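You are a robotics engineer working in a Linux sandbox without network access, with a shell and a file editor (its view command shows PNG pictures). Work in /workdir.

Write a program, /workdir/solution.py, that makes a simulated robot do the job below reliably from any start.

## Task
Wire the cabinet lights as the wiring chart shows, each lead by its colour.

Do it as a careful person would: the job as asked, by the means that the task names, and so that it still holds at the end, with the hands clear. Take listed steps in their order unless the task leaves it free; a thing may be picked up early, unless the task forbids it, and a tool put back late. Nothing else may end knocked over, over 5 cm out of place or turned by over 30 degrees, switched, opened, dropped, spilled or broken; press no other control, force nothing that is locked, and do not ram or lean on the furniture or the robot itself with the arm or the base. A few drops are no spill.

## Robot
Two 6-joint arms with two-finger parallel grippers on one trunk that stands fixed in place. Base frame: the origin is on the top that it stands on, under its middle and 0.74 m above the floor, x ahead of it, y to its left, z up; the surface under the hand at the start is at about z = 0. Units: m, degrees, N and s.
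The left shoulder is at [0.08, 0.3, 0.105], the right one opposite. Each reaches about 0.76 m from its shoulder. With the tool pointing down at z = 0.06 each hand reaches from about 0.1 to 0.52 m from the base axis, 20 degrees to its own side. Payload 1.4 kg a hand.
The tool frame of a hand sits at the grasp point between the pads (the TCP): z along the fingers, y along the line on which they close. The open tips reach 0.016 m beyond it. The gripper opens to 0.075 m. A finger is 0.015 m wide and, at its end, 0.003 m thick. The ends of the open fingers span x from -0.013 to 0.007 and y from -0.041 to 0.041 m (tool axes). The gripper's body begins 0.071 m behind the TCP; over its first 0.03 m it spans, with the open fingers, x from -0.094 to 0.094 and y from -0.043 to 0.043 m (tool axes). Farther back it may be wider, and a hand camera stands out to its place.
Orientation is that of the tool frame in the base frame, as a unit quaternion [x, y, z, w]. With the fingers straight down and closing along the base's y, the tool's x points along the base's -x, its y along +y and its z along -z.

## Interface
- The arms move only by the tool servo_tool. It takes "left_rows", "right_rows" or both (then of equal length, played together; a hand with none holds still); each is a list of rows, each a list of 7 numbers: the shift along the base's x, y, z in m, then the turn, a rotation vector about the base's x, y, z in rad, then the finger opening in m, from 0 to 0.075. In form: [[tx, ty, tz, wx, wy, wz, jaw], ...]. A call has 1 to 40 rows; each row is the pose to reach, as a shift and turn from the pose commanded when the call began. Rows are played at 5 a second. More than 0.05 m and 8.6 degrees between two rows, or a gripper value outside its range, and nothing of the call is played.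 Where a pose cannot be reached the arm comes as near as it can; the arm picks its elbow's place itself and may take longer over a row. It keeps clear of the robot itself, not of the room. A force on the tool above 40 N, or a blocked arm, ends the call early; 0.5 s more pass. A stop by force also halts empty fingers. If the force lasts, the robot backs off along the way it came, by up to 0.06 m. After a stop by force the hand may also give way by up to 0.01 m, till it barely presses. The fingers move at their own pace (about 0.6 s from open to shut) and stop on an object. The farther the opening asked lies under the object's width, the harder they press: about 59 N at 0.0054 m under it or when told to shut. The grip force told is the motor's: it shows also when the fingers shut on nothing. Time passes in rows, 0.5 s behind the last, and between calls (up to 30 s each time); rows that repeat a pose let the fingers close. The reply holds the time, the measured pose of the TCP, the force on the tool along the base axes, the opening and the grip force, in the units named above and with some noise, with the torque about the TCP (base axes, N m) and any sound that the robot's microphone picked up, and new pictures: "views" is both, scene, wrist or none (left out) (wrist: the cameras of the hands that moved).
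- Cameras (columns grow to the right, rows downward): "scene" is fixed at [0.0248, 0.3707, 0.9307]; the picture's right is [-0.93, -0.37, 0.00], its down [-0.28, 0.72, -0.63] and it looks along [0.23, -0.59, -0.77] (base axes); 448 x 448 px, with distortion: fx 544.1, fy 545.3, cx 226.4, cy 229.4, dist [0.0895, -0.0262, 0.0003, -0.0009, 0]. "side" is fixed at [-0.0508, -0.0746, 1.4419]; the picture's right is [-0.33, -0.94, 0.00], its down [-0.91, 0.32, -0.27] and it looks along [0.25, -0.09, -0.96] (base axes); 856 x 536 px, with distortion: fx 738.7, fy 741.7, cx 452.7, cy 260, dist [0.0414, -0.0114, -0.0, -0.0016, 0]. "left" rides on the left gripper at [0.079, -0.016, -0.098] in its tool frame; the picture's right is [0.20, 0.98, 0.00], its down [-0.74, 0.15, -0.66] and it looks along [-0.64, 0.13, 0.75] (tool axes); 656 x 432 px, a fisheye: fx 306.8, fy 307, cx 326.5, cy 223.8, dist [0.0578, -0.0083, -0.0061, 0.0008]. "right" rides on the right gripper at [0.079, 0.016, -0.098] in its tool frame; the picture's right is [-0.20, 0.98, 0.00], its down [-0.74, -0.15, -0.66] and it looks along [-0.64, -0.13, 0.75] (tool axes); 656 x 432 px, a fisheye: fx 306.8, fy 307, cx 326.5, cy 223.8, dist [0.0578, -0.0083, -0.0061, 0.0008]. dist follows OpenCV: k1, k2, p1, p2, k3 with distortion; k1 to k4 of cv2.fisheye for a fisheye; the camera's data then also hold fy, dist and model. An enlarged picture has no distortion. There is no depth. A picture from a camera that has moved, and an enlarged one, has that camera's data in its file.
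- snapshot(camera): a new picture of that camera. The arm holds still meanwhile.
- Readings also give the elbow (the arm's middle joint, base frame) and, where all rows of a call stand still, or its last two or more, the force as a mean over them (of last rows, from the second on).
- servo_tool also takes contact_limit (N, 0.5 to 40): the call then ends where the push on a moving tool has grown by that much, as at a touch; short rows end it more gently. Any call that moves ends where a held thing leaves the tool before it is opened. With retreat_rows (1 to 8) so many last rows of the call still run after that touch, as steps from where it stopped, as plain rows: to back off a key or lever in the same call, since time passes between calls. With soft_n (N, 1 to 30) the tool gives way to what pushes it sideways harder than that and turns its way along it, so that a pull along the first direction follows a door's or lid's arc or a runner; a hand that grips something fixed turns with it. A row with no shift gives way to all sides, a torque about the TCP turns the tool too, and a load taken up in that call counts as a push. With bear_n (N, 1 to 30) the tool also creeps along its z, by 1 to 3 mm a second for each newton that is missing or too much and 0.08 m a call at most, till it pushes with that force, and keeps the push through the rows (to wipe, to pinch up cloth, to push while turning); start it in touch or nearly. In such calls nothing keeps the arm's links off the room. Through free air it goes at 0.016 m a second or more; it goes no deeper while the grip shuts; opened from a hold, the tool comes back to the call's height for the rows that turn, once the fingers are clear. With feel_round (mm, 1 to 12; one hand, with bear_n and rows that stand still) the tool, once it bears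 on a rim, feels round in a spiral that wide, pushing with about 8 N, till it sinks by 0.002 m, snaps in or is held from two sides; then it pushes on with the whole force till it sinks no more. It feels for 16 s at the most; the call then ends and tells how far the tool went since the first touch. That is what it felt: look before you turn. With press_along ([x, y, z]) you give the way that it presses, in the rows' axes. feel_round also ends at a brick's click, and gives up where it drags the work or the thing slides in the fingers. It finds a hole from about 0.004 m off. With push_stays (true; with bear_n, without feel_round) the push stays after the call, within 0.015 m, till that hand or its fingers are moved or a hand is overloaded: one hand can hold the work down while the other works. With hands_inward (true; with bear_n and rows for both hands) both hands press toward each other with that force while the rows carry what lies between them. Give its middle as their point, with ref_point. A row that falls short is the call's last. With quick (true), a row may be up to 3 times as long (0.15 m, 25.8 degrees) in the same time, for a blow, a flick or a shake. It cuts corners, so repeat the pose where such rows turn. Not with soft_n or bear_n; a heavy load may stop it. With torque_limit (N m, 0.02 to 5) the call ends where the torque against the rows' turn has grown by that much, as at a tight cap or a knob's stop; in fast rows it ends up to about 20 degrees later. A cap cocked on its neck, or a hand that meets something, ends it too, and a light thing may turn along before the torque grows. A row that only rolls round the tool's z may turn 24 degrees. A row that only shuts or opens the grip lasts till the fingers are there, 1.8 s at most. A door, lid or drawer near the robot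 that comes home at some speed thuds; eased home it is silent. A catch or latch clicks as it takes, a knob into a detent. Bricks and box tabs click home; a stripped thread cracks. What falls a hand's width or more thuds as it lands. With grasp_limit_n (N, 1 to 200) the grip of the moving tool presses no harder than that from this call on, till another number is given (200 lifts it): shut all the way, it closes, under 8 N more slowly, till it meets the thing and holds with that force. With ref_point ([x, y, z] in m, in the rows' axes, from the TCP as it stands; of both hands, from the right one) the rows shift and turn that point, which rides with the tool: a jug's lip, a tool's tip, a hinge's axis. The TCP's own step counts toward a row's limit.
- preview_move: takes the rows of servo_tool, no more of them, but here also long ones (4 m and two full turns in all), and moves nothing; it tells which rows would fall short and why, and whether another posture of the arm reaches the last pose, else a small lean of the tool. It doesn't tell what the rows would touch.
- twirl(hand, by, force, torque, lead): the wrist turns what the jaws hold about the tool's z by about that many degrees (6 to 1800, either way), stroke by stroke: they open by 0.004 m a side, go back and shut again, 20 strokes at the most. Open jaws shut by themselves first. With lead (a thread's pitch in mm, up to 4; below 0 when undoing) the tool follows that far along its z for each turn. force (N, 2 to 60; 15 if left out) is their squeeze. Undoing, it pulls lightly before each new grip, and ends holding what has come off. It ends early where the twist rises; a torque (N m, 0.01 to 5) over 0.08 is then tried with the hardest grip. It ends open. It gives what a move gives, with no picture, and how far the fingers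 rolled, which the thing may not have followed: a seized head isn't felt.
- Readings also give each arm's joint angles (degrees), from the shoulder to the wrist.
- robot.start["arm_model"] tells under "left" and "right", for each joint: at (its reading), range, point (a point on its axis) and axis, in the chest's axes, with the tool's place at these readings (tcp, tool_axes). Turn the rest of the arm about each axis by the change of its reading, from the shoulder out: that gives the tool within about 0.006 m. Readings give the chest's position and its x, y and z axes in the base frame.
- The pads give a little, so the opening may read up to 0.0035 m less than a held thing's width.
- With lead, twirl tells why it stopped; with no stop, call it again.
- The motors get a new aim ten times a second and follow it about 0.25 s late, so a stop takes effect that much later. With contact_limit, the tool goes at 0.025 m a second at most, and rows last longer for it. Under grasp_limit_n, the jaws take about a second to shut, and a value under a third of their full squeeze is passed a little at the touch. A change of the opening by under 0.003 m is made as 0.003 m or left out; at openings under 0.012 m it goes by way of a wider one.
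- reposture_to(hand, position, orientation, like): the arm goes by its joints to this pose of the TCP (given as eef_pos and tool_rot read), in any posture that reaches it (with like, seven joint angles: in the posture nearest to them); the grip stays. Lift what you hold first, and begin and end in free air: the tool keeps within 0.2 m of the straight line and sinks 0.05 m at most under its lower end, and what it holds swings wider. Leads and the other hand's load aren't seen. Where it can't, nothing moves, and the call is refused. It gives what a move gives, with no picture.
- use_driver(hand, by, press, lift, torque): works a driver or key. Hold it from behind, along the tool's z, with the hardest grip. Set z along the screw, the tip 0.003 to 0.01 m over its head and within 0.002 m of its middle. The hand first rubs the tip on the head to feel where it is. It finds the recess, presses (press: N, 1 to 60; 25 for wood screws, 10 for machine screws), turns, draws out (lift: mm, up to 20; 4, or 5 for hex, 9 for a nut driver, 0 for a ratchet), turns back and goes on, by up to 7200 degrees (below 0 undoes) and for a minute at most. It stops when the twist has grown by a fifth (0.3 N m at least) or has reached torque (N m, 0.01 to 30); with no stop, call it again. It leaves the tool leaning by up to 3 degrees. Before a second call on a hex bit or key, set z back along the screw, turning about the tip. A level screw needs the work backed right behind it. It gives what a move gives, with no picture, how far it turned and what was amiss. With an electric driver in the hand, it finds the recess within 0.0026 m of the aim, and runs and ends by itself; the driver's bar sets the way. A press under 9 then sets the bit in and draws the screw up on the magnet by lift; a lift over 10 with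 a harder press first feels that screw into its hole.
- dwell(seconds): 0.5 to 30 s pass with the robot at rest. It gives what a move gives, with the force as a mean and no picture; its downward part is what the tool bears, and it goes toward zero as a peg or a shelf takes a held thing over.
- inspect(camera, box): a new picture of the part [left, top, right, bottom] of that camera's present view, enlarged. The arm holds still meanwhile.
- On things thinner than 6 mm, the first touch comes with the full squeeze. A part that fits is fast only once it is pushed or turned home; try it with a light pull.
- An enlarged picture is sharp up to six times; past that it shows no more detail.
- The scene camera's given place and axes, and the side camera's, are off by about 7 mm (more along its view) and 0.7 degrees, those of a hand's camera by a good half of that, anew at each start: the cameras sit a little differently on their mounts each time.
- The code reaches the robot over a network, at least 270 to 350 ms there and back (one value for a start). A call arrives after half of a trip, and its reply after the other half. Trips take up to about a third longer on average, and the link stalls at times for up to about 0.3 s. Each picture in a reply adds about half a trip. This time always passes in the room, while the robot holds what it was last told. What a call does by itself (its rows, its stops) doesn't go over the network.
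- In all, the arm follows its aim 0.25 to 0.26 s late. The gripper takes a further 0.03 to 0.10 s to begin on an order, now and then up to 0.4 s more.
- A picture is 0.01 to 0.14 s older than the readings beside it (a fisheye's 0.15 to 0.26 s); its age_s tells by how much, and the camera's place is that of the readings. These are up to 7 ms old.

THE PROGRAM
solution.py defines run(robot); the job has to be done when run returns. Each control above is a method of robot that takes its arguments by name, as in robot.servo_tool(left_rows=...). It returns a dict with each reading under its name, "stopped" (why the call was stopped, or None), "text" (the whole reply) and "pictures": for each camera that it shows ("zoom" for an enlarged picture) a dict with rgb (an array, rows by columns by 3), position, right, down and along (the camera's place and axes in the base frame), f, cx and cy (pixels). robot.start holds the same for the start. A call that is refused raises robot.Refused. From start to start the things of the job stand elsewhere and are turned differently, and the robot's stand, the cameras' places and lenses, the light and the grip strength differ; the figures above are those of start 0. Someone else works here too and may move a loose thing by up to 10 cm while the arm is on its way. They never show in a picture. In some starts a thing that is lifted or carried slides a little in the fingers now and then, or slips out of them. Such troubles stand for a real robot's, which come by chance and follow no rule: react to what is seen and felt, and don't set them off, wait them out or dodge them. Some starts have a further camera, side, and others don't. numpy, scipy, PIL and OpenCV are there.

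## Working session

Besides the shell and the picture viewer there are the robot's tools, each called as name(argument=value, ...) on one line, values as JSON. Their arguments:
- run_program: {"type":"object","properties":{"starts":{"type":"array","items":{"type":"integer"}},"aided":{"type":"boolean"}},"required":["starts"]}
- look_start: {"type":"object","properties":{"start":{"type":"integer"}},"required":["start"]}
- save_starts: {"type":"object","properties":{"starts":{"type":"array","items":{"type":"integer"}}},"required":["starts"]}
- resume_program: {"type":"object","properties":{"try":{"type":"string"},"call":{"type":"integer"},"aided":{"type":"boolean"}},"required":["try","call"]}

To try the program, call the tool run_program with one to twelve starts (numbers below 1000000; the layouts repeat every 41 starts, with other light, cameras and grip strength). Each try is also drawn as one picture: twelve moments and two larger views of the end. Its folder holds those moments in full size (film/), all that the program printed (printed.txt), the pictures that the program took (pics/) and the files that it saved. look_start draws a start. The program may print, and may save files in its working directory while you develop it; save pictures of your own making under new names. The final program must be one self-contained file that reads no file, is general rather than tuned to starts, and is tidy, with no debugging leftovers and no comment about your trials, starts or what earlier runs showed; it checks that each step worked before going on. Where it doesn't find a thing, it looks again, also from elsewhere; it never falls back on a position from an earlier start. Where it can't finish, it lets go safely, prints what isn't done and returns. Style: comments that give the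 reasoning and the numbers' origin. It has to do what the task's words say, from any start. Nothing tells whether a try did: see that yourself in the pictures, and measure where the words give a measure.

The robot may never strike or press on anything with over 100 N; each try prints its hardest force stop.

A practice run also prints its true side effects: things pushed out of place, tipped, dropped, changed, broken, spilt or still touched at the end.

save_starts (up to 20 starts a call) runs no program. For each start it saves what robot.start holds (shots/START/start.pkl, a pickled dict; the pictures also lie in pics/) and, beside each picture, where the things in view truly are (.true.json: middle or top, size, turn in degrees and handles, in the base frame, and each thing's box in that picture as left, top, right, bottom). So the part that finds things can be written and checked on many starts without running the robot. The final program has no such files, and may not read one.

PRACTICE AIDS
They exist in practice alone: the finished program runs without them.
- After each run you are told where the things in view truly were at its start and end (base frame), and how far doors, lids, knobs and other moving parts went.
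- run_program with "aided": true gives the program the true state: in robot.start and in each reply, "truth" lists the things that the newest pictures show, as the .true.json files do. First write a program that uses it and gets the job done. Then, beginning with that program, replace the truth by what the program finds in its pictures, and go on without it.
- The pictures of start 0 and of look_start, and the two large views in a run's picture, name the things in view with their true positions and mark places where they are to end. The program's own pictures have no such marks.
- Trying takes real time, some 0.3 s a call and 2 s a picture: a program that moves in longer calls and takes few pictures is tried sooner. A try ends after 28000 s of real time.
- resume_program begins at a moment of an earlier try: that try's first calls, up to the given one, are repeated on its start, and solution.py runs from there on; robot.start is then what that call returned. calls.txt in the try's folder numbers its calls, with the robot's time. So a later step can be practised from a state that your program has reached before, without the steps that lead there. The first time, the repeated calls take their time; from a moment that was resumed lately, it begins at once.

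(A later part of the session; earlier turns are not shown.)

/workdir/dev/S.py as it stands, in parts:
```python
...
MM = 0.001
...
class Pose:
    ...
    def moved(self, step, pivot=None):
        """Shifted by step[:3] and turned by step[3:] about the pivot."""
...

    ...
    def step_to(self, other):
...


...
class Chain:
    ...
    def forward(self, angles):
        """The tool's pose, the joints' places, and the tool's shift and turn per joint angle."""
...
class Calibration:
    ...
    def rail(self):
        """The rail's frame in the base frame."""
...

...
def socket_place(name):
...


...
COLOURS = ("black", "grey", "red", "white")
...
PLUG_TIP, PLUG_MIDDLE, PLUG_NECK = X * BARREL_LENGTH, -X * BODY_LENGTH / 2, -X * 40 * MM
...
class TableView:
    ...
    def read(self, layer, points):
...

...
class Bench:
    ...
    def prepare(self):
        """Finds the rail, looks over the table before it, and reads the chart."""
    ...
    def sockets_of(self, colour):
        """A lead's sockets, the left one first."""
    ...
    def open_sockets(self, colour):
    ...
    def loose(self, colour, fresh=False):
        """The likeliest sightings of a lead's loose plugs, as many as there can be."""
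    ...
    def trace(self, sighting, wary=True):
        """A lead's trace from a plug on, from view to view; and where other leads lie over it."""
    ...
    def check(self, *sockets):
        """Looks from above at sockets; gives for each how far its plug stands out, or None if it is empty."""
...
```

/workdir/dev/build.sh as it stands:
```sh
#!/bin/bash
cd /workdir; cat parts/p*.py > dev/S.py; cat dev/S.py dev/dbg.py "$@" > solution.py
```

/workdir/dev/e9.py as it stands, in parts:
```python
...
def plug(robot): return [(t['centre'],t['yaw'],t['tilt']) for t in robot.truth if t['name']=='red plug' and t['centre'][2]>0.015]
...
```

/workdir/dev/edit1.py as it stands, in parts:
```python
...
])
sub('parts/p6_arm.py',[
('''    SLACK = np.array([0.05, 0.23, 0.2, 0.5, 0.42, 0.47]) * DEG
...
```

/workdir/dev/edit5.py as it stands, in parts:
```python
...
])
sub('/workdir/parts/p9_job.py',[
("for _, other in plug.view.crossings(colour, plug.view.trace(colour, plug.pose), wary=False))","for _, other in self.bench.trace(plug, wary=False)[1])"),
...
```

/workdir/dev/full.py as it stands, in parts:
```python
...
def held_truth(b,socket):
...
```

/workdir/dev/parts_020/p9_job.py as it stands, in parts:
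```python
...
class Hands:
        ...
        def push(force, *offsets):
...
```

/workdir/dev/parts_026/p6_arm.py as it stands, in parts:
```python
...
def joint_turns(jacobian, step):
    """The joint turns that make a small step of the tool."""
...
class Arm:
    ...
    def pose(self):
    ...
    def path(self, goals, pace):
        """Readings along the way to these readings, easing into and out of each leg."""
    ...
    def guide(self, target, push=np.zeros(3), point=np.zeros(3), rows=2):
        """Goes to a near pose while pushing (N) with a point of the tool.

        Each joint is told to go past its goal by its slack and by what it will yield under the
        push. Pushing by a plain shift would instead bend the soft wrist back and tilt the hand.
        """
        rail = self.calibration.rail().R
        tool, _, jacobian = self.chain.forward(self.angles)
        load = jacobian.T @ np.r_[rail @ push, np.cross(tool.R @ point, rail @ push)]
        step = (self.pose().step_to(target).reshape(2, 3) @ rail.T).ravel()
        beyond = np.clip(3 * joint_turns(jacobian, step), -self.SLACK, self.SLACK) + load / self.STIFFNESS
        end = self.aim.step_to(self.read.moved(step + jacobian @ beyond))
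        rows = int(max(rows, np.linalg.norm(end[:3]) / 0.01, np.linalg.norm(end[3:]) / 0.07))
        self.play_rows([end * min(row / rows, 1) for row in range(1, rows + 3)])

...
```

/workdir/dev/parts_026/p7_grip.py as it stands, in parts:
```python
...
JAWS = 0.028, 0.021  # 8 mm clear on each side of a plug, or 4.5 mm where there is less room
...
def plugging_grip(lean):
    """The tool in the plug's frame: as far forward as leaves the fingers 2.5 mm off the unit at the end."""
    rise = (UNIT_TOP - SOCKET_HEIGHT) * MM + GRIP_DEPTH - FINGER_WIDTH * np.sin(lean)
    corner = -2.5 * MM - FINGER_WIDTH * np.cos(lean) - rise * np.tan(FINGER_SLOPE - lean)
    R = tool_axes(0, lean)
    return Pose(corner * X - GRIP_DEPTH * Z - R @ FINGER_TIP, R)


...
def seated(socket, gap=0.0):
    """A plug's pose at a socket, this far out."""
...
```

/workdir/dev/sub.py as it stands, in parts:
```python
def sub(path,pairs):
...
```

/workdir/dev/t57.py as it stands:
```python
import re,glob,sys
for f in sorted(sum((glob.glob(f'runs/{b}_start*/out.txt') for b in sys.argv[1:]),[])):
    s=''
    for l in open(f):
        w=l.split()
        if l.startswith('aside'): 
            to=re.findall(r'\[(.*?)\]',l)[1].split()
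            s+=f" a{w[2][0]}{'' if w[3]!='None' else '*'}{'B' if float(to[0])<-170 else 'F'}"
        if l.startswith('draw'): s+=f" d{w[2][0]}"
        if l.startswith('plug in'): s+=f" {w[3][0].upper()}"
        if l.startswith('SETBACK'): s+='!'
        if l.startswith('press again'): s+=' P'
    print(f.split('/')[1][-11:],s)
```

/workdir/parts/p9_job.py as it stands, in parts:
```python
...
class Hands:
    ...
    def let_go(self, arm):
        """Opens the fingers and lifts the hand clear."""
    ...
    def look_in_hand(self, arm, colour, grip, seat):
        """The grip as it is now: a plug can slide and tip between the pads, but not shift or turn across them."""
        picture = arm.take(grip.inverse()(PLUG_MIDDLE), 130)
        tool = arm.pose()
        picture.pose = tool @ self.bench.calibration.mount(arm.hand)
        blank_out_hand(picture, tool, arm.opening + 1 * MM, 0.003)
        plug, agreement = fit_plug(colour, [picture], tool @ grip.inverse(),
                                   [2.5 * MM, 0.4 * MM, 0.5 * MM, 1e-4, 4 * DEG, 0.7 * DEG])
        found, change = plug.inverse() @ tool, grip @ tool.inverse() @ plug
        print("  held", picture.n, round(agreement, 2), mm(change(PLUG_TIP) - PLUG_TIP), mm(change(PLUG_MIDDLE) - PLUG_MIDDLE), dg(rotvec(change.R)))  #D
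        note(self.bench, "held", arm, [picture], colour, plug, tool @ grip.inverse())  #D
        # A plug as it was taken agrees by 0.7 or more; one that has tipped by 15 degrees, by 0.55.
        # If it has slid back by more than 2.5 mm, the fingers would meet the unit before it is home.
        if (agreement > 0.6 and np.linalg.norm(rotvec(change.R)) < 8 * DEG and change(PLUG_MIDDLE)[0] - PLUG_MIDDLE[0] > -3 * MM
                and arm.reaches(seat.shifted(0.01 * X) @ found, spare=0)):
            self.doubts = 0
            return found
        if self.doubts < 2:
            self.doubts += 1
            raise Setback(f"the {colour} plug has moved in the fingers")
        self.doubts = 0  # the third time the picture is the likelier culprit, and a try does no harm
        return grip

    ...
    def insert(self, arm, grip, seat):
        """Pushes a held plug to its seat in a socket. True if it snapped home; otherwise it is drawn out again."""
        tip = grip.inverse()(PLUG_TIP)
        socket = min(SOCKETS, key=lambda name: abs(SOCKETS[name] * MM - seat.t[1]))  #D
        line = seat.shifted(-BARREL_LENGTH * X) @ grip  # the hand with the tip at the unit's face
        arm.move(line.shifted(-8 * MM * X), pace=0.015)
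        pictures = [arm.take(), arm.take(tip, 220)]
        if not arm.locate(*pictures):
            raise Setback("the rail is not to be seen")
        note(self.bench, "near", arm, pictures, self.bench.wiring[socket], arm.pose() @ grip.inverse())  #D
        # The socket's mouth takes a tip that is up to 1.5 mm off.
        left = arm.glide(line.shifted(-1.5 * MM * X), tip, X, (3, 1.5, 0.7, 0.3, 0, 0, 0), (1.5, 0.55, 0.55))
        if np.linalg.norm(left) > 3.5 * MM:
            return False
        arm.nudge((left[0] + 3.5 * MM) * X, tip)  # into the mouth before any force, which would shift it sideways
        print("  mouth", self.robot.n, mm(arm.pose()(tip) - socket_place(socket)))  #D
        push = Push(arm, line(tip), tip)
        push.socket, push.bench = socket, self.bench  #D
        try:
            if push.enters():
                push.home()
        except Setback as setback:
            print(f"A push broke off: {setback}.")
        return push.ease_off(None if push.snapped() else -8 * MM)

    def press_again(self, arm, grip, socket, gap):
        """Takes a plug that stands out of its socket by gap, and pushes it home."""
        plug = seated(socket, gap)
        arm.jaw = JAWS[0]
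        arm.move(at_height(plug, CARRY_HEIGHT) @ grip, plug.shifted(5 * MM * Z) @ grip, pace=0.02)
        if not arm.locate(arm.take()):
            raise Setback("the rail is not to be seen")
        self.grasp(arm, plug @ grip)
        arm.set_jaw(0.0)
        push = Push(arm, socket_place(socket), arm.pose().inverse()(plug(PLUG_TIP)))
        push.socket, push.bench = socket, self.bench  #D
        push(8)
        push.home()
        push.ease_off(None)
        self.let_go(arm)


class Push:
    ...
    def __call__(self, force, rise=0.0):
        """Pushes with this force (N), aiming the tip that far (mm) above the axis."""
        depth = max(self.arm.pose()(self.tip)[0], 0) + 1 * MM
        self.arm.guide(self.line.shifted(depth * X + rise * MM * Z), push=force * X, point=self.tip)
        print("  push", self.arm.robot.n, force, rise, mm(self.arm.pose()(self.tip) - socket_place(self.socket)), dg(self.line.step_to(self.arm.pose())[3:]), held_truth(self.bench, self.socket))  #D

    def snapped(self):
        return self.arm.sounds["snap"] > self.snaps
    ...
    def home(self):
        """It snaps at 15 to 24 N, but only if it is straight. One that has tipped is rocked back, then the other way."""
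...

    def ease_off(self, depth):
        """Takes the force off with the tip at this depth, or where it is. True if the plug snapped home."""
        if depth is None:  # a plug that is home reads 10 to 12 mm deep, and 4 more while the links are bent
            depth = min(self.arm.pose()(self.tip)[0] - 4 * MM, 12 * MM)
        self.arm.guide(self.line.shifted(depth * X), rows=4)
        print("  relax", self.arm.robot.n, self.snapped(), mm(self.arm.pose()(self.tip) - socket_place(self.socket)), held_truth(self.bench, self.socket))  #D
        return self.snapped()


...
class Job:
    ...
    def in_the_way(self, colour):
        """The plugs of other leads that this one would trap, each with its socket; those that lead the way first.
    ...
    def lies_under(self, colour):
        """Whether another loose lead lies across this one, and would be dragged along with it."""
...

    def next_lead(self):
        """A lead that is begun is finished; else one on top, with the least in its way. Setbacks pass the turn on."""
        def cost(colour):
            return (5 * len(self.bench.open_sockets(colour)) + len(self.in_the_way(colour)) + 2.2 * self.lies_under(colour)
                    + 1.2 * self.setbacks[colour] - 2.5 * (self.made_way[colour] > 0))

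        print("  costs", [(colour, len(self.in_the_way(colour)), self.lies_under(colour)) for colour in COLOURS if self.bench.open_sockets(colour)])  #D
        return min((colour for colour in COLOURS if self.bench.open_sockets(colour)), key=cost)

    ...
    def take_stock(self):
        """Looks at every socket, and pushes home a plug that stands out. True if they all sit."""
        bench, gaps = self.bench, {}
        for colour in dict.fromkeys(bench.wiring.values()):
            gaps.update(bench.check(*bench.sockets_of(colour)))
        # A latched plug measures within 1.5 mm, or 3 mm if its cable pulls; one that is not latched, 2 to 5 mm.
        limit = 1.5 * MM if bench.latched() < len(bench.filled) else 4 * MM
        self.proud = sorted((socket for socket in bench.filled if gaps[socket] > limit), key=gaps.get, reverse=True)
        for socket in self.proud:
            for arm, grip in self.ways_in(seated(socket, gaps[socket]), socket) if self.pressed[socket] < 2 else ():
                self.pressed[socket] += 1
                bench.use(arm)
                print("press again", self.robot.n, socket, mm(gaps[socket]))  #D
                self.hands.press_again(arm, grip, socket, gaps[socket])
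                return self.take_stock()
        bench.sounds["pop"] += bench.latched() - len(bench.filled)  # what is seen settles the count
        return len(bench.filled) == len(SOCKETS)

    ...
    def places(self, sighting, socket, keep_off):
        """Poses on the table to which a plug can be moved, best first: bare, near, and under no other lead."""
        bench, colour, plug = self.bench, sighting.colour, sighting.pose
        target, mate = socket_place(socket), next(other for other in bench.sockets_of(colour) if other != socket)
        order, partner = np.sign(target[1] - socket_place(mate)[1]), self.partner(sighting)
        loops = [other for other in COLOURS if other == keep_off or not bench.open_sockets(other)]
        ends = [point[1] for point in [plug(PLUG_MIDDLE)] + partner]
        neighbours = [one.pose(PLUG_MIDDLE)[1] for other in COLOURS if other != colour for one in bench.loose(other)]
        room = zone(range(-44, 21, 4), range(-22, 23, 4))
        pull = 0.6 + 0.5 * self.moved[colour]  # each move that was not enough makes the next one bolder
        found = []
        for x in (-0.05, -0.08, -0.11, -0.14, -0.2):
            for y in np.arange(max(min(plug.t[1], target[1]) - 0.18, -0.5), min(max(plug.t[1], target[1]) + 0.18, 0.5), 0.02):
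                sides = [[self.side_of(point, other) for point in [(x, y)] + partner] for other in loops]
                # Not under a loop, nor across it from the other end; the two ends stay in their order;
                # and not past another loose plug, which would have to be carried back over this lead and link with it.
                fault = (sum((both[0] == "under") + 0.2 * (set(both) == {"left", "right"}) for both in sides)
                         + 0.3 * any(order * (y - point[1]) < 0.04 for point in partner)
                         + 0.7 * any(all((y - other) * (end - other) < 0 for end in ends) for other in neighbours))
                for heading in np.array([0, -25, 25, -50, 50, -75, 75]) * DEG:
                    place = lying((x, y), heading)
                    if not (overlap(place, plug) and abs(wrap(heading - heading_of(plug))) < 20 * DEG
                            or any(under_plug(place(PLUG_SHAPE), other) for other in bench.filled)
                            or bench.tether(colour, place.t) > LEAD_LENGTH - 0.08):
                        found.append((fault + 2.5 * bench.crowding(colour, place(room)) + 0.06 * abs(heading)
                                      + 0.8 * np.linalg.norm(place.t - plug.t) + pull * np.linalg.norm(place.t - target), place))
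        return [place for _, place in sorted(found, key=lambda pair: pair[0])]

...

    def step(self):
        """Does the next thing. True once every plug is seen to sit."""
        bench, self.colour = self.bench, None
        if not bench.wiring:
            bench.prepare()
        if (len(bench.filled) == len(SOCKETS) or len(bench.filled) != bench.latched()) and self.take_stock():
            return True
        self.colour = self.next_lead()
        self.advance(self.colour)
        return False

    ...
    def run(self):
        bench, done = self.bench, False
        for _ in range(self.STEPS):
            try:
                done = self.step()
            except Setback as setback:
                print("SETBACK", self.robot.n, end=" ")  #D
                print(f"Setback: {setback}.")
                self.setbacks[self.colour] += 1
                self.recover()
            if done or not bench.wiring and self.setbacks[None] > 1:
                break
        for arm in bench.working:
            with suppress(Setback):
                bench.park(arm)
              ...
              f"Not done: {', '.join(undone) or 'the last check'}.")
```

```bash
cd /workdir; cp -r parts dev/parts_027; cat dev/sub.py; grep -n "FULL_TRACE\|NEAR_PLUG\|ON_PLUG\|PLUG_NECK =\|PLUG_MIDDLE =\|PLUG_TIP" parts/p4*.py | head; cat > /tmp/e1.py <<'E'
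import sys; sys.path.insert(0,'dev'); from sub import sub
sub('parts/p6_arm.py',[
("""        Each joint is told to go past its goal by its slack and by what it will yield under the
        push. Pushing by a plain shift would instead bend the soft wrist back and tilt the hand.
""","""        Each joint is told to go past its goal by its slack and by what it will yield under the
        push: 14 degrees at the wrist for 20 N. Pushing by a plain shift would instead bend the
        wrist back and tilt the hand.
"""),
("""        step = (self.pose().step_to(target).reshape(2, 3) @ rail.T).ravel()
        beyond = np.clip(3 * joint_turns(jacobian, step), -self.SLACK, self.SLACK) + load / self.STIFFNESS
        end = self.aim.step_to(self.read.moved(step + jacobian @ beyond))
""","""        turns = joint_turns(jacobian, (self.pose().step_to(target).reshape(2, 3) @ rail.T).ravel())
        turns += np.clip(3 * turns, -self.SLACK, self.SLACK) + load / self.STIFFNESS
        end = self.aim.step_to(self.read.moved(tool.step_to(self.chain.forward(self.angles + turns)[0])))
"""),
])
sub('parts/p7_grip.py',[("leaves the fingers 2.5 mm off","leaves the fingers 3.5 mm off"),("corner = -2.5 * MM","corner = -3.5 * MM")])
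sub('parts/p9_job.py',[
("If it has slid back by more than 2.5 mm,","If it has slid back by more than 3 mm,"),
('''        """Pushes a held plug to its seat in a socket. True if it snapped home; otherwise it is drawn out again."""''',
 '''        """Pushes a held plug to its seat in a socket. True if the socket has it; otherwise it is drawn out again."""'''),
("""        return push.ease_off(None if push.snapped() else -8 * MM)
""","""        if not push.snapped():
            push.ease_off(-8 * MM)
            if arm.pose()(tip)[0] < 2 * MM:
                return False
            push.ease_off(arm.pose()(tip)[0])  # it is held, though not latched: a new grip will push it home
        else:
            push.ease_off()
        return True
"""),
("""        plug = seated(socket, gap)
        arm.jaw = JAWS[0]
""","""        plug = seated(socket, gap)
        arm.jaw = JAWS[0]
"""),
("""        push.ease_off(None)
        self.let_go(arm)""","""        push.ease_off()
        self.let_go(arm)"""),
("""    def ease_off(self, depth):
        \"\"\"Takes the force off with the tip at this depth, or where it is. True if the plug snapped home.\"\"\"""",
"""    def ease_off(self, depth=None):
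        \"\"\"Takes the force off with the tip at this depth, or where it is.\"\"\""""),
("""held_truth(self.bench, self.socket))  #D
        return self.snapped()
""","""held_truth(self.bench, self.socket))  #D
"""),
("if self.pressed[socket] < 2 else","if self.pressed[socket] < 3 else"),
(("    def next_lead(self):","        print(\"  costs\""),'''    def goes_left(self, colour):
        places = [socket_place(socket)[1] for socket in self.bench.sockets_of(colour)]
        return any(plug.pose.t[1] < min(places) for plug in self.bench.loose(colour))

    def next_lead(self):
        """A lead that is begun is finished; else one on top, with the least in its way. Setbacks pass the turn on.

        Of two leads that have to change places, the one that goes left is laid over the other.
        """
        def cost(colour):
            return (5 * len(self.bench.open_sockets(colour)) + len(self.in_the_way(colour)) + 2.2 * self.lies_under(colour)
                    - 1.2 * self.goes_left(colour) - 2.5 * (self.made_way[colour] > 0)
                    + 1.2 * self.setbacks[colour] + 0.7 * self.drawn[colour])

'''),
("self.lies_under(colour)) for colour in COLOURS if","self.lies_under(colour), round(cost(colour), 1)) for colour in COLOURS if"),
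("""        neighbours = [one.pose(PLUG_MIDDLE)[1] for other in COLOURS if other != colour for one in bench.loose(other)]
""","""        neighbours = [one.pose(PLUG_MIDDLE) for other in COLOURS if other != colour for one in bench.loose(other)]
        tail = bench.trace(sighting, wary=False)[0][-1].t  # from any place the cable runs back to about here
"""),
("""                # Not under a loop, nor across it from the other end; the two ends stay in their order;
                # and not past another loose plug, which would have to be carried back over this lead and link with it.
""","""                cable = np.linspace((x - 0.03, y, 0), tail, 20)
                # Not under a loop, nor across it from the other end; the two ends stay in their order; not past
                # another loose plug, which would be carried back over this lead and link with it; nor lying on one.
"""),
("""                         + 0.7 * any(all((y - other) * (end - other) < 0 for end in ends) for other in neighbours))
""","""                         + 0.7 * any(all((y - other[1]) * (end - other[1]) < 0 for end in ends) for other in neighbours)
                         + 0.4 * any(np.linalg.norm(cable - other, axis=1).min() < 0.025 for other in neighbours))
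"""),
("""    def step(self):
        \"\"\"Does the next thing. True once every plug is seen to sit.\"\"\"
        bench, self.colour = self.bench, None
        if not bench.wiring:
            bench.prepare()
""","""    def step(self, doubted):
        \"\"\"Does the next thing, after a look at the sockets of a doubted lead. True once every plug is seen to sit.\"\"\"
        bench, self.colour = self.bench, None
        if not bench.wiring:
            bench.prepare()
        if doubted:
            bench.check(*bench.sockets_of(doubted))
"""),
("""        bench, done = self.bench, False
        for _ in range(self.STEPS):
            try:
                done = self.step()
""","""        bench, done, doubted = self.bench, False, None
        for _ in range(self.STEPS):
            try:
                done, doubted = self.step(doubted), None
"""),
("""                self.setbacks[self.colour] += 1
""","""                self.setbacks[self.colour] += 1
                doubted = self.colour  # a plug may have stayed in a socket, or come out of one
"""),
])
E
python /tmp/e1.py && git diff --no-index --stat dev/parts_027 parts | cat; sed -n '/def goes_left/,/def advance/p' parts/p9_job.py
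```

```text
def sub(path,pairs):
    s=open(path).read()
    for a,b in pairs:
        if isinstance(a,tuple):
            i=s.index(a[0]); j=s.index(a[1],i) if a[1] else len(s); s=s[:i]+b+s[j:]
        else:
            assert s.count(a)==1,(path,a,s.count(a)); s=s.replace(a,b)
    open(path,'w').write(s)
13:ON_PLUG, NEAR_PLUG, FULL_TRACE = 8, 11, 48
14:PLUG_TIP, PLUG_MIDDLE, PLUG_NECK = X * BARREL_LENGTH, -X * BODY_LENGTH / 2, -X * 40 * MM
191:            if scores[i, j] > 0.45 and plug(PLUG_TIP)[0] < 6 * MM:  # else it reaches into the board: a socket has it
200:        while len(frames) < FULL_TRACE:
227:                if other != colour and (gap.any() and beside or wary and k <= NEAR_PLUG and all(sides)):
    def goes_left(self, colour):
        places = [socket_place(socket)[1] for socket in self.bench.sockets_of(colour)]
        return any(plug.pose.t[1] < min(places) for plug in self.bench.loose(colour))

    def next_lead(self):
        """A lead that is begun is finished; else one on top, with the least in its way. Setbacks pass the turn on.

        Of two leads that have to change places, the one that goes left is laid over the other.
        """
        def cost(colour):
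            return (5 * len(self.bench.open_sockets(colour)) + len(self.in_the_way(colour)) + 2.2 * self.lies_under(colour)
                    - 1.2 * self.goes_left(colour) - 2.5 * (self.made_way[colour] > 0)
                    + 1.2 * self.setbacks[colour] + 0.7 * self.drawn[colour])

        print("  costs", [(colour, len(self.in_the_way(colour)), self.lies_under(colour), round(cost(colour), 1)) for colour in COLOURS if self.bench.open_sockets(colour)])  #D
        return min((colour for colour in COLOURS if self.bench.open_sockets(colour)), key=cost)

    def advance(self, colour):bash: git: command not found
```

```bash
cd /workdir; bash dev/build.sh dev/full.py; python dev/names.py dev/S.py; python -c "import ast;ast.parse(open('solution.py').read())"; python dev/t51.py 027_start23 2>&1 | tail -5; df -h /workdir | tail -1; du -sh runs
```

```text
unused local pixels in pixel_motion
unused local angles in lathe
unused local hull in outline
unused local outside in outline
unused local inside in outline
unused local d in genexpr
unused local edge in crossings
undefined mm in move
undefined dg in move
unused local step in nudge
undefined mm in glide
undefined note in read_chart
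undefined note in look_at
unused local plug in trace
unused local shares in company
undefined mm in check
undefined dg in check
undefined held_truth in check
undefined note in check
undefined mm in pick
undefined dg in pick
undefined note in pick
undefined note in pinch
undefined mm in look_in_hand
undefined dg in look_in_hand
undefined note in look_in_hand
undefined note in insert
undefined mm in insert
undefined mm in __call__
undefined dg in __call__
undefined held_truth in __call__
undefined mm in enters
undefined mm in ease_off
undefined held_truth in ease_off
undefined mm in advance
undefined mm in plug_in
undefined dg in plug_in
undefined mm in take_stock
unused local radius in holds
undefined mm in draw_out
undefined dg in draw_out
undefined mm in move_aside
undefined dg in move_aside
unused globals ['Job']
unused methods/attrs ['__call__', '__init__', '__matmul__', 'run']
unknown attrs []
027_start23 diverged at 57: inspect vs inspect
    aside 36 black grey [-85.  286.1] hold 2 0.028 left -0.0 to 0 [-187.   284.4] -0.0 False
      costs [('black', 2, False, 12.0), ('grey', 0, False, 6.3), ('red', 2, False, 12.0), ('white', 2, False, 10.8)]
    plugs 49 grey [(0.96, -62.0, -7.0, -30), (0.86, -15.0, 84.0, -27)]
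    plug in 52 grey [-15.1  83.8] SPOT IN left 22.0 0.028 True
/dev/vda        252G   13G   69G  17% /
11G	runs
```

run_program(starts=[20,26,28,10,19,22,24,2,23], aided=true)

```text
start 20: the program ran to its end; ended at 1156 s after 664 calls; force stops 0; side effects: none; picture: runs/028_start20/film.png
truly, at the start (base frame, m): grey lead middle [0.27, 0.036, 0.002]; grey plug middle [0.339, 0.126, 0.006], turned -64.0 degrees; grey plug middle [0.383, 0.036, 0.006], turned -64.0 degrees; black lead middle [0.248, 0.308, 0.002]; black plug middle [0.361, 0.307, 0.006], turned -117.0 degrees; black plug middle [0.316, 0.218, 0.006], turned -117.0 degrees; white lead middle [0.172, -0.167, 0.002]; white plug middle [0.269, -0.11, 0.006], turned -86.0 degrees; white plug middle [0.276, -0.21, 0.006], turned -86.0 degrees; red lead middle [0.175, -0.052, 0.003]; red plug middle [0.246, 0.036, 0.007], turned -65.0 degrees; red plug middle [0.288, -0.055, 0.006], turned -65.0 degrees; pine offcut middle [0.665, -0.44, 0.01], turned -87.0 degrees; pine offcut middle [0.66, 0.48, 0.01], turned -92.0 degrees; wiring chart middle [0.652, 0.03, 0.133], turned -93.0 degrees
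truly, at the end (base frame, m): grey lead middle [0.359, 0.345, 0.032]; grey plug middle [0.427, 0.395, 0.03], turned 90.0 degrees; grey plug middle [0.427, 0.285, 0.03], turned -92.0 degrees; black lead middle [0.327, 0.154, 0.015]; black plug middle [0.427, 0.205, 0.03], turned -89.0 degrees; black plug middle [0.427, 0.106, 0.03], turned -89.0 degrees; white lead middle [0.327, 0.006, 0.015]; white plug middle [0.427, 0.054, 0.03], turned -90.0 degrees; white plug middle [0.427, -0.04, 0.03], turned -90.0 degrees; red lead middle [0.329, -0.246, 0.016]; red plug middle [0.427, -0.18, 0.03], turned -91.0 degrees; red plug middle [0.426, -0.315, 0.031], turned -90.0 degrees; pine offcut middle [0.665, -0.44, 0.01], turned -87.0 degrees; pine offcut middle [0.66, 0.48, 0.01], turned -92.0 degrees
done 8 calls 664 setbacks 1
real 3342 cpu 98 MB 351

start 26: the program ran to its end; ended at 638 s after 393 calls; force stops 0; side effects: none; picture: runs/028_start26/film.png
truly, at the start (base frame, m): grey lead middle [0.291, 0.051, 0.002]; grey plug middle [0.374, 0.127, 0.006], turned -74.0 degrees; grey plug middle [0.402, 0.031, 0.006], turned -74.0 degrees; black lead middle [0.254, 0.272, 0.002]; black plug middle [0.348, 0.334, 0.006], turned -83.0 degrees; black plug middle [0.36, 0.234, 0.006], turned -83.0 degrees; white lead middle [0.191, -0.259, 0.002]; white plug middle [0.257, -0.169, 0.006], turned -62.0 degrees; white plug middle [0.304, -0.257, 0.006], turned -62.0 degrees; red lead middle [0.29, -0.111, 0.002]; red plug middle [0.351, -0.025, 0.006], turned -55.0 degrees; red plug middle [0.408, -0.106, 0.006], turned -55.0 degrees; pine offcut middle [0.665, -0.44, 0.01], turned -87.0 degrees; pine offcut middle [0.66, 0.48, 0.01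], turned -92.0 degrees; wiring chart middle [0.658, 0.03, 0.133], turned -85.0 degrees
truly, at the end (base frame, m): grey lead middle [0.327, 0.34, 0.015]; grey plug middle [0.426, 0.395, 0.031], turned -90.0 degrees; grey plug middle [0.427, 0.285, 0.03], turned -90.0 degrees; black lead middle [0.327, 0.153, 0.016]; black plug middle [0.427, 0.205, 0.031], turned -89.0 degrees; black plug middle [0.427, 0.106, 0.03], turned -89.0 degrees; white lead middle [0.327, 0.008, 0.014]; white plug middle [0.427, 0.054, 0.03], turned -91.0 degrees; white plug middle [0.427, -0.04, 0.03], turned -90.0 degrees; red lead middle [0.33, -0.238, 0.015]; red plug middle [0.427, -0.18, 0.03], turned -91.0 degrees; red plug middle [0.427, -0.315, 0.03], turned -90.0 degrees; pine offcut middle [0.665, -0.44, 0.01], turned -87.0 degrees; pine offcut middle [0.66, 0.48, 0.01], turned -92.0 degrees
done 8 calls 393 setbacks 0
real 1323 cpu 45 MB 329

start 28: the program ran to its end; ended at 861 s after 516 calls; force stops 0; side effects: none; picture: runs/028_start28/film.png
truly, at the start (base frame, m): grey lead middle [0.272, 0.19, 0.004]; grey plug middle [0.379, 0.232, 0.006], turned -94.0 degrees; grey plug middle [0.368, 0.132, 0.006], turned -95.0 degrees; black lead middle [0.226, 0.288, 0.002]; black plug middle [0.291, 0.38, 0.006], turned -61.0 degrees; black plug middle [0.339, 0.293, 0.006], turned -61.0 degrees; white lead middle [0.159, -0.149, 0.002]; white plug middle [0.272, -0.158, 0.006], turned -121.0 degrees; white plug middle [0.22, -0.244, 0.006], turned -121.0 degrees; red lead middle [0.296, 0.1, 0.002]; red plug middle [0.408, 0.086, 0.006], turned -124.0 degrees; red plug middle [0.352, 0.003, 0.006], turned -124.0 degrees; pine offcut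 middle [0.665, -0.44, 0.01], turned -87.0 degrees; pine offcut middle [0.66, 0.48, 0.01], turned -92.0 degrees; wiring chart middle [0.656, 0.022, 0.133], turned -86.0 degrees
truly, at the end (base frame, m): grey lead middle [0.327, 0.337, 0.014]; grey plug middle [0.426, 0.394, 0.03], turned -87.0 degrees; grey plug middle [0.427, 0.285, 0.03], turned -90.0 degrees; black lead middle [0.327, 0.153, 0.015]; black plug middle [0.427, 0.205, 0.03], turned -90.0 degrees; black plug middle [0.426, 0.106, 0.031], turned -89.0 degrees; white lead middle [0.327, 0.007, 0.014]; white plug middle [0.427, 0.054, 0.03], turned -90.0 degrees; white plug middle [0.427, -0.04, 0.03], turned -89.0 degrees; red lead middle [0.329, -0.246, 0.014]; red plug middle [0.427, -0.18, 0.031], turned -90.0 degrees; red plug middle [0.427, -0.315, 0.03], turned -90.0 degrees; pine offcut middle [0.665, -0.44, 0.01], turned -87.0 degrees; pine offcut middle [0.66, 0.48, 0.01], turned -92.0 degrees
done 8 calls 516 setbacks 0
real 1912 cpu 58 MB 337

start 10: the program ran to its end; ended at 638 s after 403 calls; force stops 0; side effects: none; picture: runs/028_start10/film.png
truly, at the start (base frame, m): grey lead middle [0.255, 0.075, 0.002]; grey plug middle [0.351, 0.134, 0.006], turned -85.0 degrees; grey plug middle [0.36, 0.035, 0.006], turned -85.0 degrees; black lead middle [0.222, 0.268, 0.002]; black plug middle [0.307, 0.342, 0.006], turned -75.0 degrees; black plug middle [0.332, 0.246, 0.006], turned -75.0 degrees; white lead middle [0.201, -0.139, 0.002]; white plug middle [0.31, -0.111, 0.006], turned -102.0 degrees; white plug middle [0.289, -0.209, 0.006], turned -102.0 degrees; red lead middle [0.282, -0.094, 0.003]; red plug middle [0.392, -0.075, 0.006],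 turned -106.0 degrees; red plug middle [0.364, -0.172, 0.006], turned -106.0 degrees; pine offcut middle [0.665, -0.44, 0.01], turned -87.0 degrees; pine offcut middle [0.66, 0.48, 0.01], turned -92.0 degrees; wiring chart middle [0.654, 0.035, 0.133], turned -86.0 degrees
truly, at the end (base frame, m): grey lead middle [0.327, 0.341, 0.016]; grey plug middle [0.426, 0.395, 0.031], turned -91.0 degrees; grey plug middle [0.427, 0.285, 0.03], turned -90.0 degrees; black lead middle [0.327, 0.154, 0.016]; black plug middle [0.427, 0.205, 0.03], turned -90.0 degrees; black plug middle [0.426, 0.106, 0.031], turned -89.0 degrees; white lead middle [0.326, 0.008, 0.015]; white plug middle [0.427, 0.054, 0.03], turned -90.0 degrees; white plug middle [0.425, -0.04, 0.031], turned -89.0 degrees; red lead middle [0.329, -0.247, 0.015]; red plug middle [0.427, -0.18, 0.03], turned -91.0 degrees; red plug middle [0.427, -0.315, 0.03], turned -90.0 degrees; pine offcut middle [0.665, -0.44, 0.01], turned -87.0 degrees; pine offcut middle [0.66, 0.48, 0.01], turned -92.0 degrees
done 8 calls 403 setbacks 0
real 1272 cpu 43 MB 310

start 19: the program ran to its end; ended at 735 s after 448 calls; force stops 0; side effects: none; picture: runs/028_start19/film.png
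truly, at the start (base frame, m): grey lead middle [0.264, 0.043, 0.002]; grey plug middle [0.325, 0.137, 0.006], turned -59.0 degrees; grey plug middle [0.376, 0.052, 0.006], turned -59.0 degrees; black lead middle [0.196, 0.264, 0.002]; black plug middle [0.267, 0.351, 0.006], turned -66.0 degrees; black plug middle [0.308, 0.26, 0.006], turned -66.0 degrees; white lead middle [0.185, -0.112, 0.003]; white plug middle [0.297, -0.095, 0.006], turned -107.0 degrees; white plug middle [0.266, -0.19, 0.006], turned -108.0 degrees; red lead middle [0.283, -0.087, 0.002]; red plug middle [0.386, -0.04, 0.006], turned -92.0 degrees; red plug middle [0.383, -0.14, 0.006], turned -92.0 degrees; pine offcut middle [0.665, -0.44, 0.01], turned -87.0 degrees; pine offcut middle [0.66, 0.48, 0.01], turned -92.0 degrees; wiring chart middle [0.673, 0.033, 0.133], turned -87.0 degrees
truly, at the end (base frame, m): grey lead middle [0.327, 0.34, 0.015]; grey plug middle [0.427, 0.395, 0.03], turned -90.0 degrees; grey plug middle [0.427, 0.285, 0.03], turned -89.0 degrees; black lead middle [0.327, 0.153, 0.016]; black plug middle [0.427, 0.205, 0.031], turned -89.0 degrees; black plug middle [0.426, 0.106, 0.031], turned -89.0 degrees; white lead middle [0.327, 0.005, 0.015]; white plug middle [0.426, 0.054, 0.031], turned -89.0 degrees; white plug middle [0.426, -0.041, 0.031], turned -89.0 degrees; red lead middle [0.329, -0.247, 0.016]; red plug middle [0.426, -0.18, 0.031], turned -91.0 degrees; red plug middle [0.426, -0.315, 0.031], turned -90.0 degrees; pine offcut middle [0.66, 0.48, 0.01], turned -92.0 degrees; pine offcut middle [0.665, -0.44, 0.01], turned -87.0 degrees
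done 8 calls 448 setbacks 0
real 1481 cpu 51 MB 306

start 22: the program ran to its end; ended at 1106 s after 685 calls; force stops 0; side effects: none; picture: runs/028_start22/film.png
truly, at the start (base frame, m): grey lead middle [0.253, 0.143, 0.002]; grey plug middle [0.336, 0.219, 0.006], turned -74.0 degrees; grey plug middle [0.364, 0.123, 0.006], turned -74.0 degrees; black lead middle [0.223, 0.323, 0.002]; black plug middle [0.331, 0.356, 0.006], turned -99.0 degrees; black plug middle [0.315, 0.258, 0.006], turned -99.0 degrees; white lead middle [0.25, -0.313, 0.002]; white plug middle [0.348, -0.257, 0.006], turned -87.0 degrees; white plug middle [0.354, -0.357, 0.006], turned -87.0 degrees; red lead middle [0.232, -0.032, 0.002]; red plug middle [0.34, 0.001, 0.006], turned -99.0 degrees; red plug middle [0.323, -0.097, 0.006], turned -99.0 degrees; pine offcut middle [0.665, -0.44, 0.01], turned -87.0 degrees; pine offcut middle [0.66, 0.48, 0.01], turned -92.0 degrees; wiring chart middle [0.675, 0.04, 0.133], turned -88.0 degrees
truly, at the end (base frame, m): grey lead middle [0.327, 0.341, 0.015]; grey plug middle [0.427, 0.395, 0.03], turned -90.0 degrees; grey plug middle [0.427, 0.285, 0.03], turned -90.0 degrees; black lead middle [0.327, 0.151, 0.015]; black plug middle [0.427, 0.205, 0.03], turned -89.0 degrees; black plug middle [0.427, 0.106, 0.03], turned -88.0 degrees; white lead middle [0.324, 0.009, 0.016]; white plug middle [0.424, 0.054, 0.03], turned -91.0 degrees; white plug middle [0.424, -0.04, 0.031], turned -91.0 degrees; red lead middle [0.328, -0.249, 0.014]; red plug middle [0.427, -0.18, 0.03], turned -91.0 degrees; red plug middle [0.424, -0.315, 0.031], turned -90.0 degrees; pine offcut middle [0.665, -0.44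, 0.01], turned -87.0 degrees; pine offcut middle [0.66, 0.48, 0.01], turned -92.0 degrees
done 8 calls 685 setbacks 7
real 2189 cpu 80 MB 439

start 24: the program ran to its end; ended at 617 s after 384 calls; force stops 0; side effects: none; picture: runs/028_start24/film.png
truly, at the start (base frame, m): grey lead middle [0.233, -0.117, 0.002]; grey plug middle [0.341, -0.075, 0.006], turned -98.0 degrees; grey plug middle [0.327, -0.174, 0.006], turned -98.0 degrees; black lead middle [0.147, -0.013, 0.002]; black plug middle [0.246, 0.04, 0.006], turned -88.0 degrees; black plug middle [0.249, -0.06, 0.006], turned -88.0 degrees; white lead middle [0.306, -0.514, 0.002]; white plug middle [0.368, -0.42, 0.006], turned -60.0 degrees; white plug middle [0.419, -0.506, 0.006], turned -60.0 degrees; red lead middle [0.194, -0.338, 0.002]; red plug middle [0.269, -0.254, 0.006], turned -68.0 degrees; red plug middle [0.306, -0.347, 0.006], turned -68.0 degrees; wiring chart middle [0.652, -0.213, 0.133], turned -88.0 degrees; pine offcut middle [0.66, 0.23, 0.01], turned -92.0 degrees
truly, at the end (base frame, m): grey lead middle [0.327, 0.084, 0.016]; grey plug middle [0.427, 0.145, 0.031], turned -90.0 degrees; grey plug middle [0.427, 0.035, 0.03], turned -89.0 degrees; black lead middle [0.327, -0.094, 0.015]; black plug middle [0.427, -0.045, 0.03], turned -91.0 degrees; black plug middle [0.427, -0.144, 0.03], turned -91.0 degrees; white lead middle [0.327, -0.243, 0.015]; white plug middle [0.427, -0.196, 0.03], turned -90.0 degrees; white plug middle [0.427, -0.29, 0.031], turned -90.0 degrees; red lead middle [0.329, -0.5, 0.014]; red plug middle [0.427, -0.43, 0.03], turned -90.0 degrees; red plug middle [0.427, -0.565, 0.03], turned -89.0 degrees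; wiring chart middle [0.652, -0.213, 0.133], turned -88.0 degrees; pine offcut middle [0.66, 0.23, 0.01], turned -92.0 degrees
done 8 calls 384 setbacks 0
real 1218 cpu 40 MB 340

start 2: the program ran to its end; ended at 675 s after 409 calls; force stops 0; side effects: none; picture: runs/028_start2/film.png
truly, at the start (base frame, m): grey lead middle [0.266, 0.101, 0.002]; grey plug middle [0.379, 0.102, 0.006], turned -115.0 degrees; grey plug middle [0.336, 0.013, 0.006], turned -115.0 degrees; black lead middle [0.279, 0.277, 0.002]; black plug middle [0.377, 0.332, 0.006], turned -87.0 degrees; black plug middle [0.383, 0.233, 0.006], turned -87.0 degrees; white lead middle [0.306, -0.233, 0.002]; white plug middle [0.397, -0.166, 0.006], turned -80.0 degrees; white plug middle [0.414, -0.265, 0.006], turned -80.0 degrees; red lead middle [0.293, -0.04, 0.002]; red plug middle [0.402, -0.01, 0.006], turned -100.0 degrees; red plug middle [0.383, -0.108, 0.006], turned -101.0 degrees; pine offcut middle [0.665, -0.44, 0.01], turned -87.0 degrees; pine offcut middle [0.66, 0.48, 0.01], turned -92.0 degrees; wiring chart middle [0.66, 0.038, 0.133], turned -87.0 degrees
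truly, at the end (base frame, m): grey lead middle [0.327, 0.341, 0.015]; grey plug middle [0.427, 0.395, 0.03], turned -91.0 degrees; grey plug middle [0.427, 0.285, 0.03], turned -89.0 degrees; black lead middle [0.327, 0.151, 0.015]; black plug middle [0.427, 0.205, 0.031], turned -89.0 degrees; black plug middle [0.427, 0.106, 0.03], turned -89.0 degrees; white lead middle [0.327, 0.009, 0.014]; white plug middle [0.427, 0.054, 0.03], turned -91.0 degrees; white plug middle [0.427, -0.04, 0.03], turned -91.0 degrees; red lead middle [0.329, -0.248, 0.015]; red plug middle [0.427, -0.18, 0.031], turned -91.0 degrees; red plug middle [0.427, -0.315, 0.03], turned -90.0 degrees; pine offcut middle [0.665, -0.44, 0.01], turned -87.0 degrees; pine offcut middle [0.66, 0.48, 0.01], turned -92.0 degrees
done 8 calls 409 setbacks 0
real 1402 cpu 48 MB 336

start 23: the program ran to its end; ended at 622 s after 391 calls; force stops 0; side effects: none; picture: runs/028_start23/film.png
truly, at the start (base frame, m): grey lead middle [0.297, 0.115, 0.002]; grey plug middle [0.409, 0.109, 0.006], turned -119.0 degrees; grey plug middle [0.36, 0.022, 0.006], turned -119.0 degrees; black lead middle [0.228, 0.317, 0.002]; black plug middle [0.341, 0.313, 0.006], turned -118.0 degrees; black plug middle [0.294, 0.225, 0.006], turned -118.0 degrees; white lead middle [0.27, -0.198, 0.002]; white plug middle [0.383, -0.192, 0.006], turned -113.0 degrees; white plug middle [0.343, -0.284, 0.006], turned -113.0 degrees; red lead middle [0.27, -0.079, 0.002]; red plug middle [0.376, -0.04, 0.006], turned -96.0 degrees; red plug middle [0.365, -0.14, 0.006], turned -96.0 degrees; pine offcut middle [0.665, -0.44, 0.01], turned -87.0 degrees; pine offcut middle [0.66, 0.48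, 0.01], turned -92.0 degrees; wiring chart middle [0.681, 0.022, 0.133], turned -89.0 degrees
truly, at the end (base frame, m): grey lead middle [0.327, 0.341, 0.015]; grey plug middle [0.427, 0.395, 0.03], turned -90.0 degrees; grey plug middle [0.427, 0.285, 0.031], turned -89.0 degrees; black lead middle [0.327, 0.153, 0.015]; black plug middle [0.427, 0.205, 0.03], turned -89.0 degrees; black plug middle [0.427, 0.106, 0.03], turned -89.0 degrees; white lead middle [0.327, 0.009, 0.016]; white plug middle [0.426, 0.054, 0.031], turned -91.0 degrees; white plug middle [0.427, -0.04, 0.031], turned -91.0 degrees; red lead middle [0.329, -0.247, 0.015]; red plug middle [0.427, -0.18, 0.03], turned -91.0 degrees; red plug middle [0.427, -0.315, 0.03], turned -90.0 degrees; pine offcut middle [0.665, -0.44, 0.01], turned -87.0 degrees; pine offcut middle [0.66, 0.48, 0.01], turned -92.0 degrees
done 8 calls 391 setbacks 0
real 1242 cpu 45 MB 345
```

```bash
cd /workdir; python dev/t57.py 028; python dev/t55.py 028; python dev/t53.py 028 | head -32; for r in runs/028*; do echo $r $(grep -c "heard: snap" $r/out.txt) $(grep -c "pop" $r/out.txt) $(tail -1 $r/out.txt); done
```

```text
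028_start10  abB G G B B awB R R W W
028_start19  abF abB G G arB W arF W B B R dr R
028_start2  abB G G arF W W B B R R
028_start20  agB arF W P W abB G db arF ag*F ag*F arF ag*F G! G ag*F G R dr R B B
028_start22  arB W W R R! R! ar*F! ar*F! ar*F! abF abB G G B B ar*F! ar*F! ar*F R
028_start23  abB G G arF W W B B R R
028_start24  G G arB W W B B R R
028_start26  abB G G arB W W B B R R
028_start28  arB arB W W abB abF G G db R R B ab*F ab*F B
ok5 28  force rise x z Tx tilt fx fz ty
[[  5.     0.     4.05   1.07  -1.68  89.21  -5.89  -1.97   0.06]
 [ 11.     0.     7.05   1.77   0.    89.04 -10.12  -3.65   0.13]
 [ 16.     0.     9.93   2.27   1.82  88.46 -14.13  -4.98   0.19]
 [ 20.     0.    11.76   2.53   2.82  88.14 -17.72  -3.97   0.2 ]
 [ 23.     0.    16.3    3.08   6.93  87.96 -19.59  -5.5    0.18]]
  sd ty [0.04 0.06 0.08 0.06 0.09] sd fz [1.26 1.89 2.07 1.98 2.78] sd x [0.65 0.68 0.75 0.81 0.71]
ok4 27  force rise x z Tx tilt fx fz ty
[[  5.     0.     4.72   1.02  -1.93  89.33  -5.85  -1.63   0.06]
 [ 11.     0.     8.33   1.57   0.    89.11 -10.77  -2.45   0.11]
 [ 16.     0.    11.5    2.03   1.85  88.59 -16.13  -3.19   0.14]
 [ 20.     0.    16.7    2.53   6.37  88.63 -18.86  -4.55   0.14]]
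  sd ty [0.04 0.05 0.06 0.08] sd fz [1.76 2.29 1.98 1.83] sd x [0.92 1.25 1.45 1.3 ]
ok6 7  force rise x z Tx tilt fx fz ty
[[  5.     0.     3.66   0.8   -1.5   89.67  -6.13  -3.47   0.06]
 [ 11.     0.     6.56   1.54   0.    89.57 -10.24  -4.97   0.15]
 [ 16.     0.     9.76   1.97   2.43  89.29 -13.84  -6.37   0.22]
 [ 20.     0.    11.67   2.56   3.    88.43 -18.2   -5.94   0.23]
 [ 23.     0.    13.09   2.83   4.29  88.14 -17.09  -5.77   0.35]
 [ 20.    -3.    15.51   1.46   7.71  88.71 -17.7    2.17   0.1 ]]
  sd ty [0.03 0.05 0.08 0.03 0.08 0.13] sd fz [0.76 1.83 1.11 1.35 2.09 1.03] sd x [0.73 0.71 0.35 0.46 1.09 0.45]
ok7 3  force rise x z Tx tilt fx fz ty
[[  5.     0.     3.6    1.03  -1.67  88.67  -6.67  -2.57   0.06]
 [ 11.     0.     6.77   1.87   0.    88.67  -9.83  -5.     0.17]
 [ 16.     0.    10.2    2.4    3.    88.33 -15.73  -7.37   0.17]
 [ 20.     0.    11.97   2.53   3.33  87.67 -20.03  -7.13   0.19]
 [ 23.     0.    12.77   2.83   4.    87.67 -19.37  -4.73   0.25]
 [ 20.    -3.    11.93   1.77   4.    87.67 -13.07   3.47   0.24]
 [ 23.    -6.    15.97   1.5    8.    88.67 -13.97   7.63   0.14]]
  sd ty [0.01 0.03 0.05 0.02 0.09 0.02 0.02] sd fz [0.26 0.51 0.09 0.66 0.63 0.74 1.23] sd x [0.5  1.14 1.02 1.23 1.11 1.1  1.02]
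ok3 5  force rise x z Tx tilt fx fz ty
[[  5.6    0.     5.32   1.2   -2.2   90.6   -8.32  -2.38   0.08]
 [ 12.     0.    10.3    1.8    0.    90.8  -12.44  -0.98   0.14]
 [ 16.8    0.    16.92   2.56   5.6   89.8  -18.96  -2.74   0.15]]
  sd ty [0.03 0.05 0.02] sd fz [1.07 3.57 1.08] sd x [1.2  0.6  0.79]
deep 4  force rise x z Tx tilt fx fz ty
[[  5.     0.     6.32   1.23  -1.75  87.25  -3.62  -2.23   0.07]
 [ 11.     0.     9.78   1.73   0.    87.25 -10.57  -3.9    0.12]
 [ 16.     0.    12.8    1.93   1.75  86.75 -12.6   -1.73   0.21]
 [ 20.     0.    14.5    2.1    2.    86.25 -20.07  -3.42   0.16]
 [ 23.     0.    15.72   2.27   2.25  86.   -21.42  -3.5    0.22]
 [ 20.    -3.    14.82   1.02   2.5   86.   -19.     3.9    0.16]
 [ 23.    -6.    17.62   0.68   5.    86.5  -17.95   7.62   0.09]
 [ 20.     3.    17.68   2.17   5.    86.   -22.82 -10.1   -0.09]
 [ 23.     6.    18.65   4.4    5.    83.   -20.43 -14.2    0.06]]
  sd ty [0.05 0.02 0.04 0.06 0.06 0.07 0.11 0.17 0.19] sd fz [2.02 1.17 3.62 6.55 3.43 2.42 2.41 1.99 6.03] sd x [0.79 1.24 1.52 1.87 1.93 1.92 1.7  1.69 1.49]
77 entered 73 ok 69
pushes till snap Counter({5: 28, 4: 27, 6: 7, 3: 4, 7: 3})
('DIMMER IN', 'left') 54444445
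('DIMMER IN', 'right') 5
('DIMMER OUT', 'left') 44X4
('DIMMER OUT', 'right') -3X363
('DRIVER A', 'left') -45575545-5
('DRIVER B', 'left') 57555655
('DRIVER B', 'right') 4
('LONG BAR IN', 'left') 443
('LONG BAR IN', 'right') 44X454
('LONG BAR LINK', 'right') 544554447
('SHORT BAR IN', 'right') 6555X545-4
('SPOT IN', 'left') 5656464556
028_start10 241 SHORT BAR IN right 22.0 att 1 slide -0.1 pitch 0.1 load [3.8, 0.5, 0.4] True 6 ['3 10 1.5; -90 89', '7 10 1.5; -90 88'] [[11.7, -1.0, 2.9], [0.2, 0.4, -0.1]]
028_start19 81 SPOT IN left 22.0 att 1 slide 1.1 pitch -0.6 load [3.6, 0.2, -0.2] True 6 ['-7 -6 0.5; -90 91', '-3 -6 0.5; -91 90'] [[12.3, -1.9, 2.2], [-0.0, 0.0, -0.5]]
028_start19 313 DRIVER B left 22.0 att 1 slide 0.6 pitch -1.4 load [4.9, 0.7, 0.7] True 7 ['-12 -4 1.5; -89 88', '-8 -4 1.5; -89 87'] [[13.0, 2.8, 2.7], [0.5, 0.1, 0.3]]
028_start20 83 DIMMER OUT left 22.0 att 1 slide 1.1 pitch -3.0 load [8.0, 1.3, -0.4] False 9 ['-19 7 2.5; -89 86', '-17 7 2.5; -89 85'] [[16.7, 3.3, 1.7], [0.5, -0.2, 0.9]]
028_start20 235 SPOT IN left 22.0 att 1 slide 0.9 pitch -1.3 load [4.3, 0.3, 0.7] True 6 ['-28 6 1.5; 89 88', '-22 6 1.5; 89 87'] [[15.0, -1.2, 3.1], [-0.4, -0.2, 0.0]]
028_start20 455 DRIVER A left 22.0 att 1 slide 0.7 pitch -0.4 load [3.6, 0.2, 0.7] True 7 ['-27 8 0.5; -91 90', '-23 8 0.5; -83 89'] [[11.3, -0.1, 2.9], [0.0, 0.2, -0.1]]
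028_start22 69 DIMMER OUT right 22.0 att 1 slide 1.5 pitch -0.6 load [4.4, -2.4, 1.0] False 9 ['-7 -12 2.5; -92 88', '-7 -13 2.5; -91 87'] [[13.7, -9.3, 2.6], [-1.3, -0.2, -1.2]]
028_start22 132 LONG BAR IN right 22.0 att 1 slide 1.9 pitch -4.4 load [7.5, -0.4, -0.4] False 9 ['-7 -9 2.5; -91 87', '-4 -9 2.5; -92 85'] [[18.4, -6.4, 2.4], [-0.8, 0.1, -1.4]]
028_start22 201 SHORT BAR IN right 22.0 att 1 slide 0.8 pitch -0.5 load [5.9, 0.4, 0.1] False 9 ['-10 -8 1.5; -89 88', '-6 -8 1.5; -89 87'] [[14.1, -0.1, 2.4], [0.1, 0.0, 0.1]]
028_start22 419 SPOT IN left 22.0 att 1 slide 1.5 pitch -2.2 load [4.6, 0.6, 0.7] True 6 ['-1 -5 0.5; -90 89', '4 -5 1.5; -90 89'] [[14.2, -3.0, 2.6], [-0.8, -0.5, -0.7]]
028_start23 271 DRIVER B left 22.0 att 1 slide 0.4 pitch -1.5 load [5.6, 0.7, 0.4] True 6 ['-14 10 1.5; -89 89', '-10 10 1.5; -89 87'] [[13.4, 2.1, 3.0], [0.3, 0.1, 0.4]]
028_start24 143 DIMMER OUT right 22.0 att 1 slide 0.7 pitch -0.0 load [4.3, 0.1, -0.1] True 6 ['-1 11 0.5; -90 91', '2 11 0.5; -90 90'] [[12.6, -2.5, 2.7], [-0.6, 0.0, -0.4]]
028_start28 207 SPOT IN left 22.0 att 1 slide 0.6 pitch -0.3 load [3.6, 0.4, 0.5] True 6 ['-38 11 0.5; -91 90', '-34 11 1.5; -90 86'] [[12.4, -0.8, 3.3], [0.0, 0.1, -0.2]]
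028_start28 362 LONG BAR LINK right 22.0 att 1 slide 1.8 pitch -1.1 load [5.0, 0.1, 0.5] True 7 ['-20 10 1.5; -90 88', '-16 11 1.5; -90 87'] [[14.0, -2.2, 2.9], [-0.1, 0.4, -0.6]]

ok16 4
 tilt [89.8 90.  89.8] [1.1 1.2 1.6]
 z [1.3 1.8 2.3] [0.6 0.9 0.8]
runs/028_start10 8 0 All four leads are wired as the chart shows.
runs/028_start19 8 0 All four leads are wired as the chart shows.
runs/028_start2 8 0 All four leads are wired as the chart shows.
runs/028_start20 9 1 All four leads are wired as the chart shows.
runs/028_start22 5 0 All four leads are wired as the chart shows.
runs/028_start23 8 0 All four leads are wired as the chart shows.
runs/028_start24 8 0 All four leads are wired as the chart shows.
runs/028_start26 8 0 All four leads are wired as the chart shows.
runs/028_start28 8 0 All four leads are wired as the chart shows.
```

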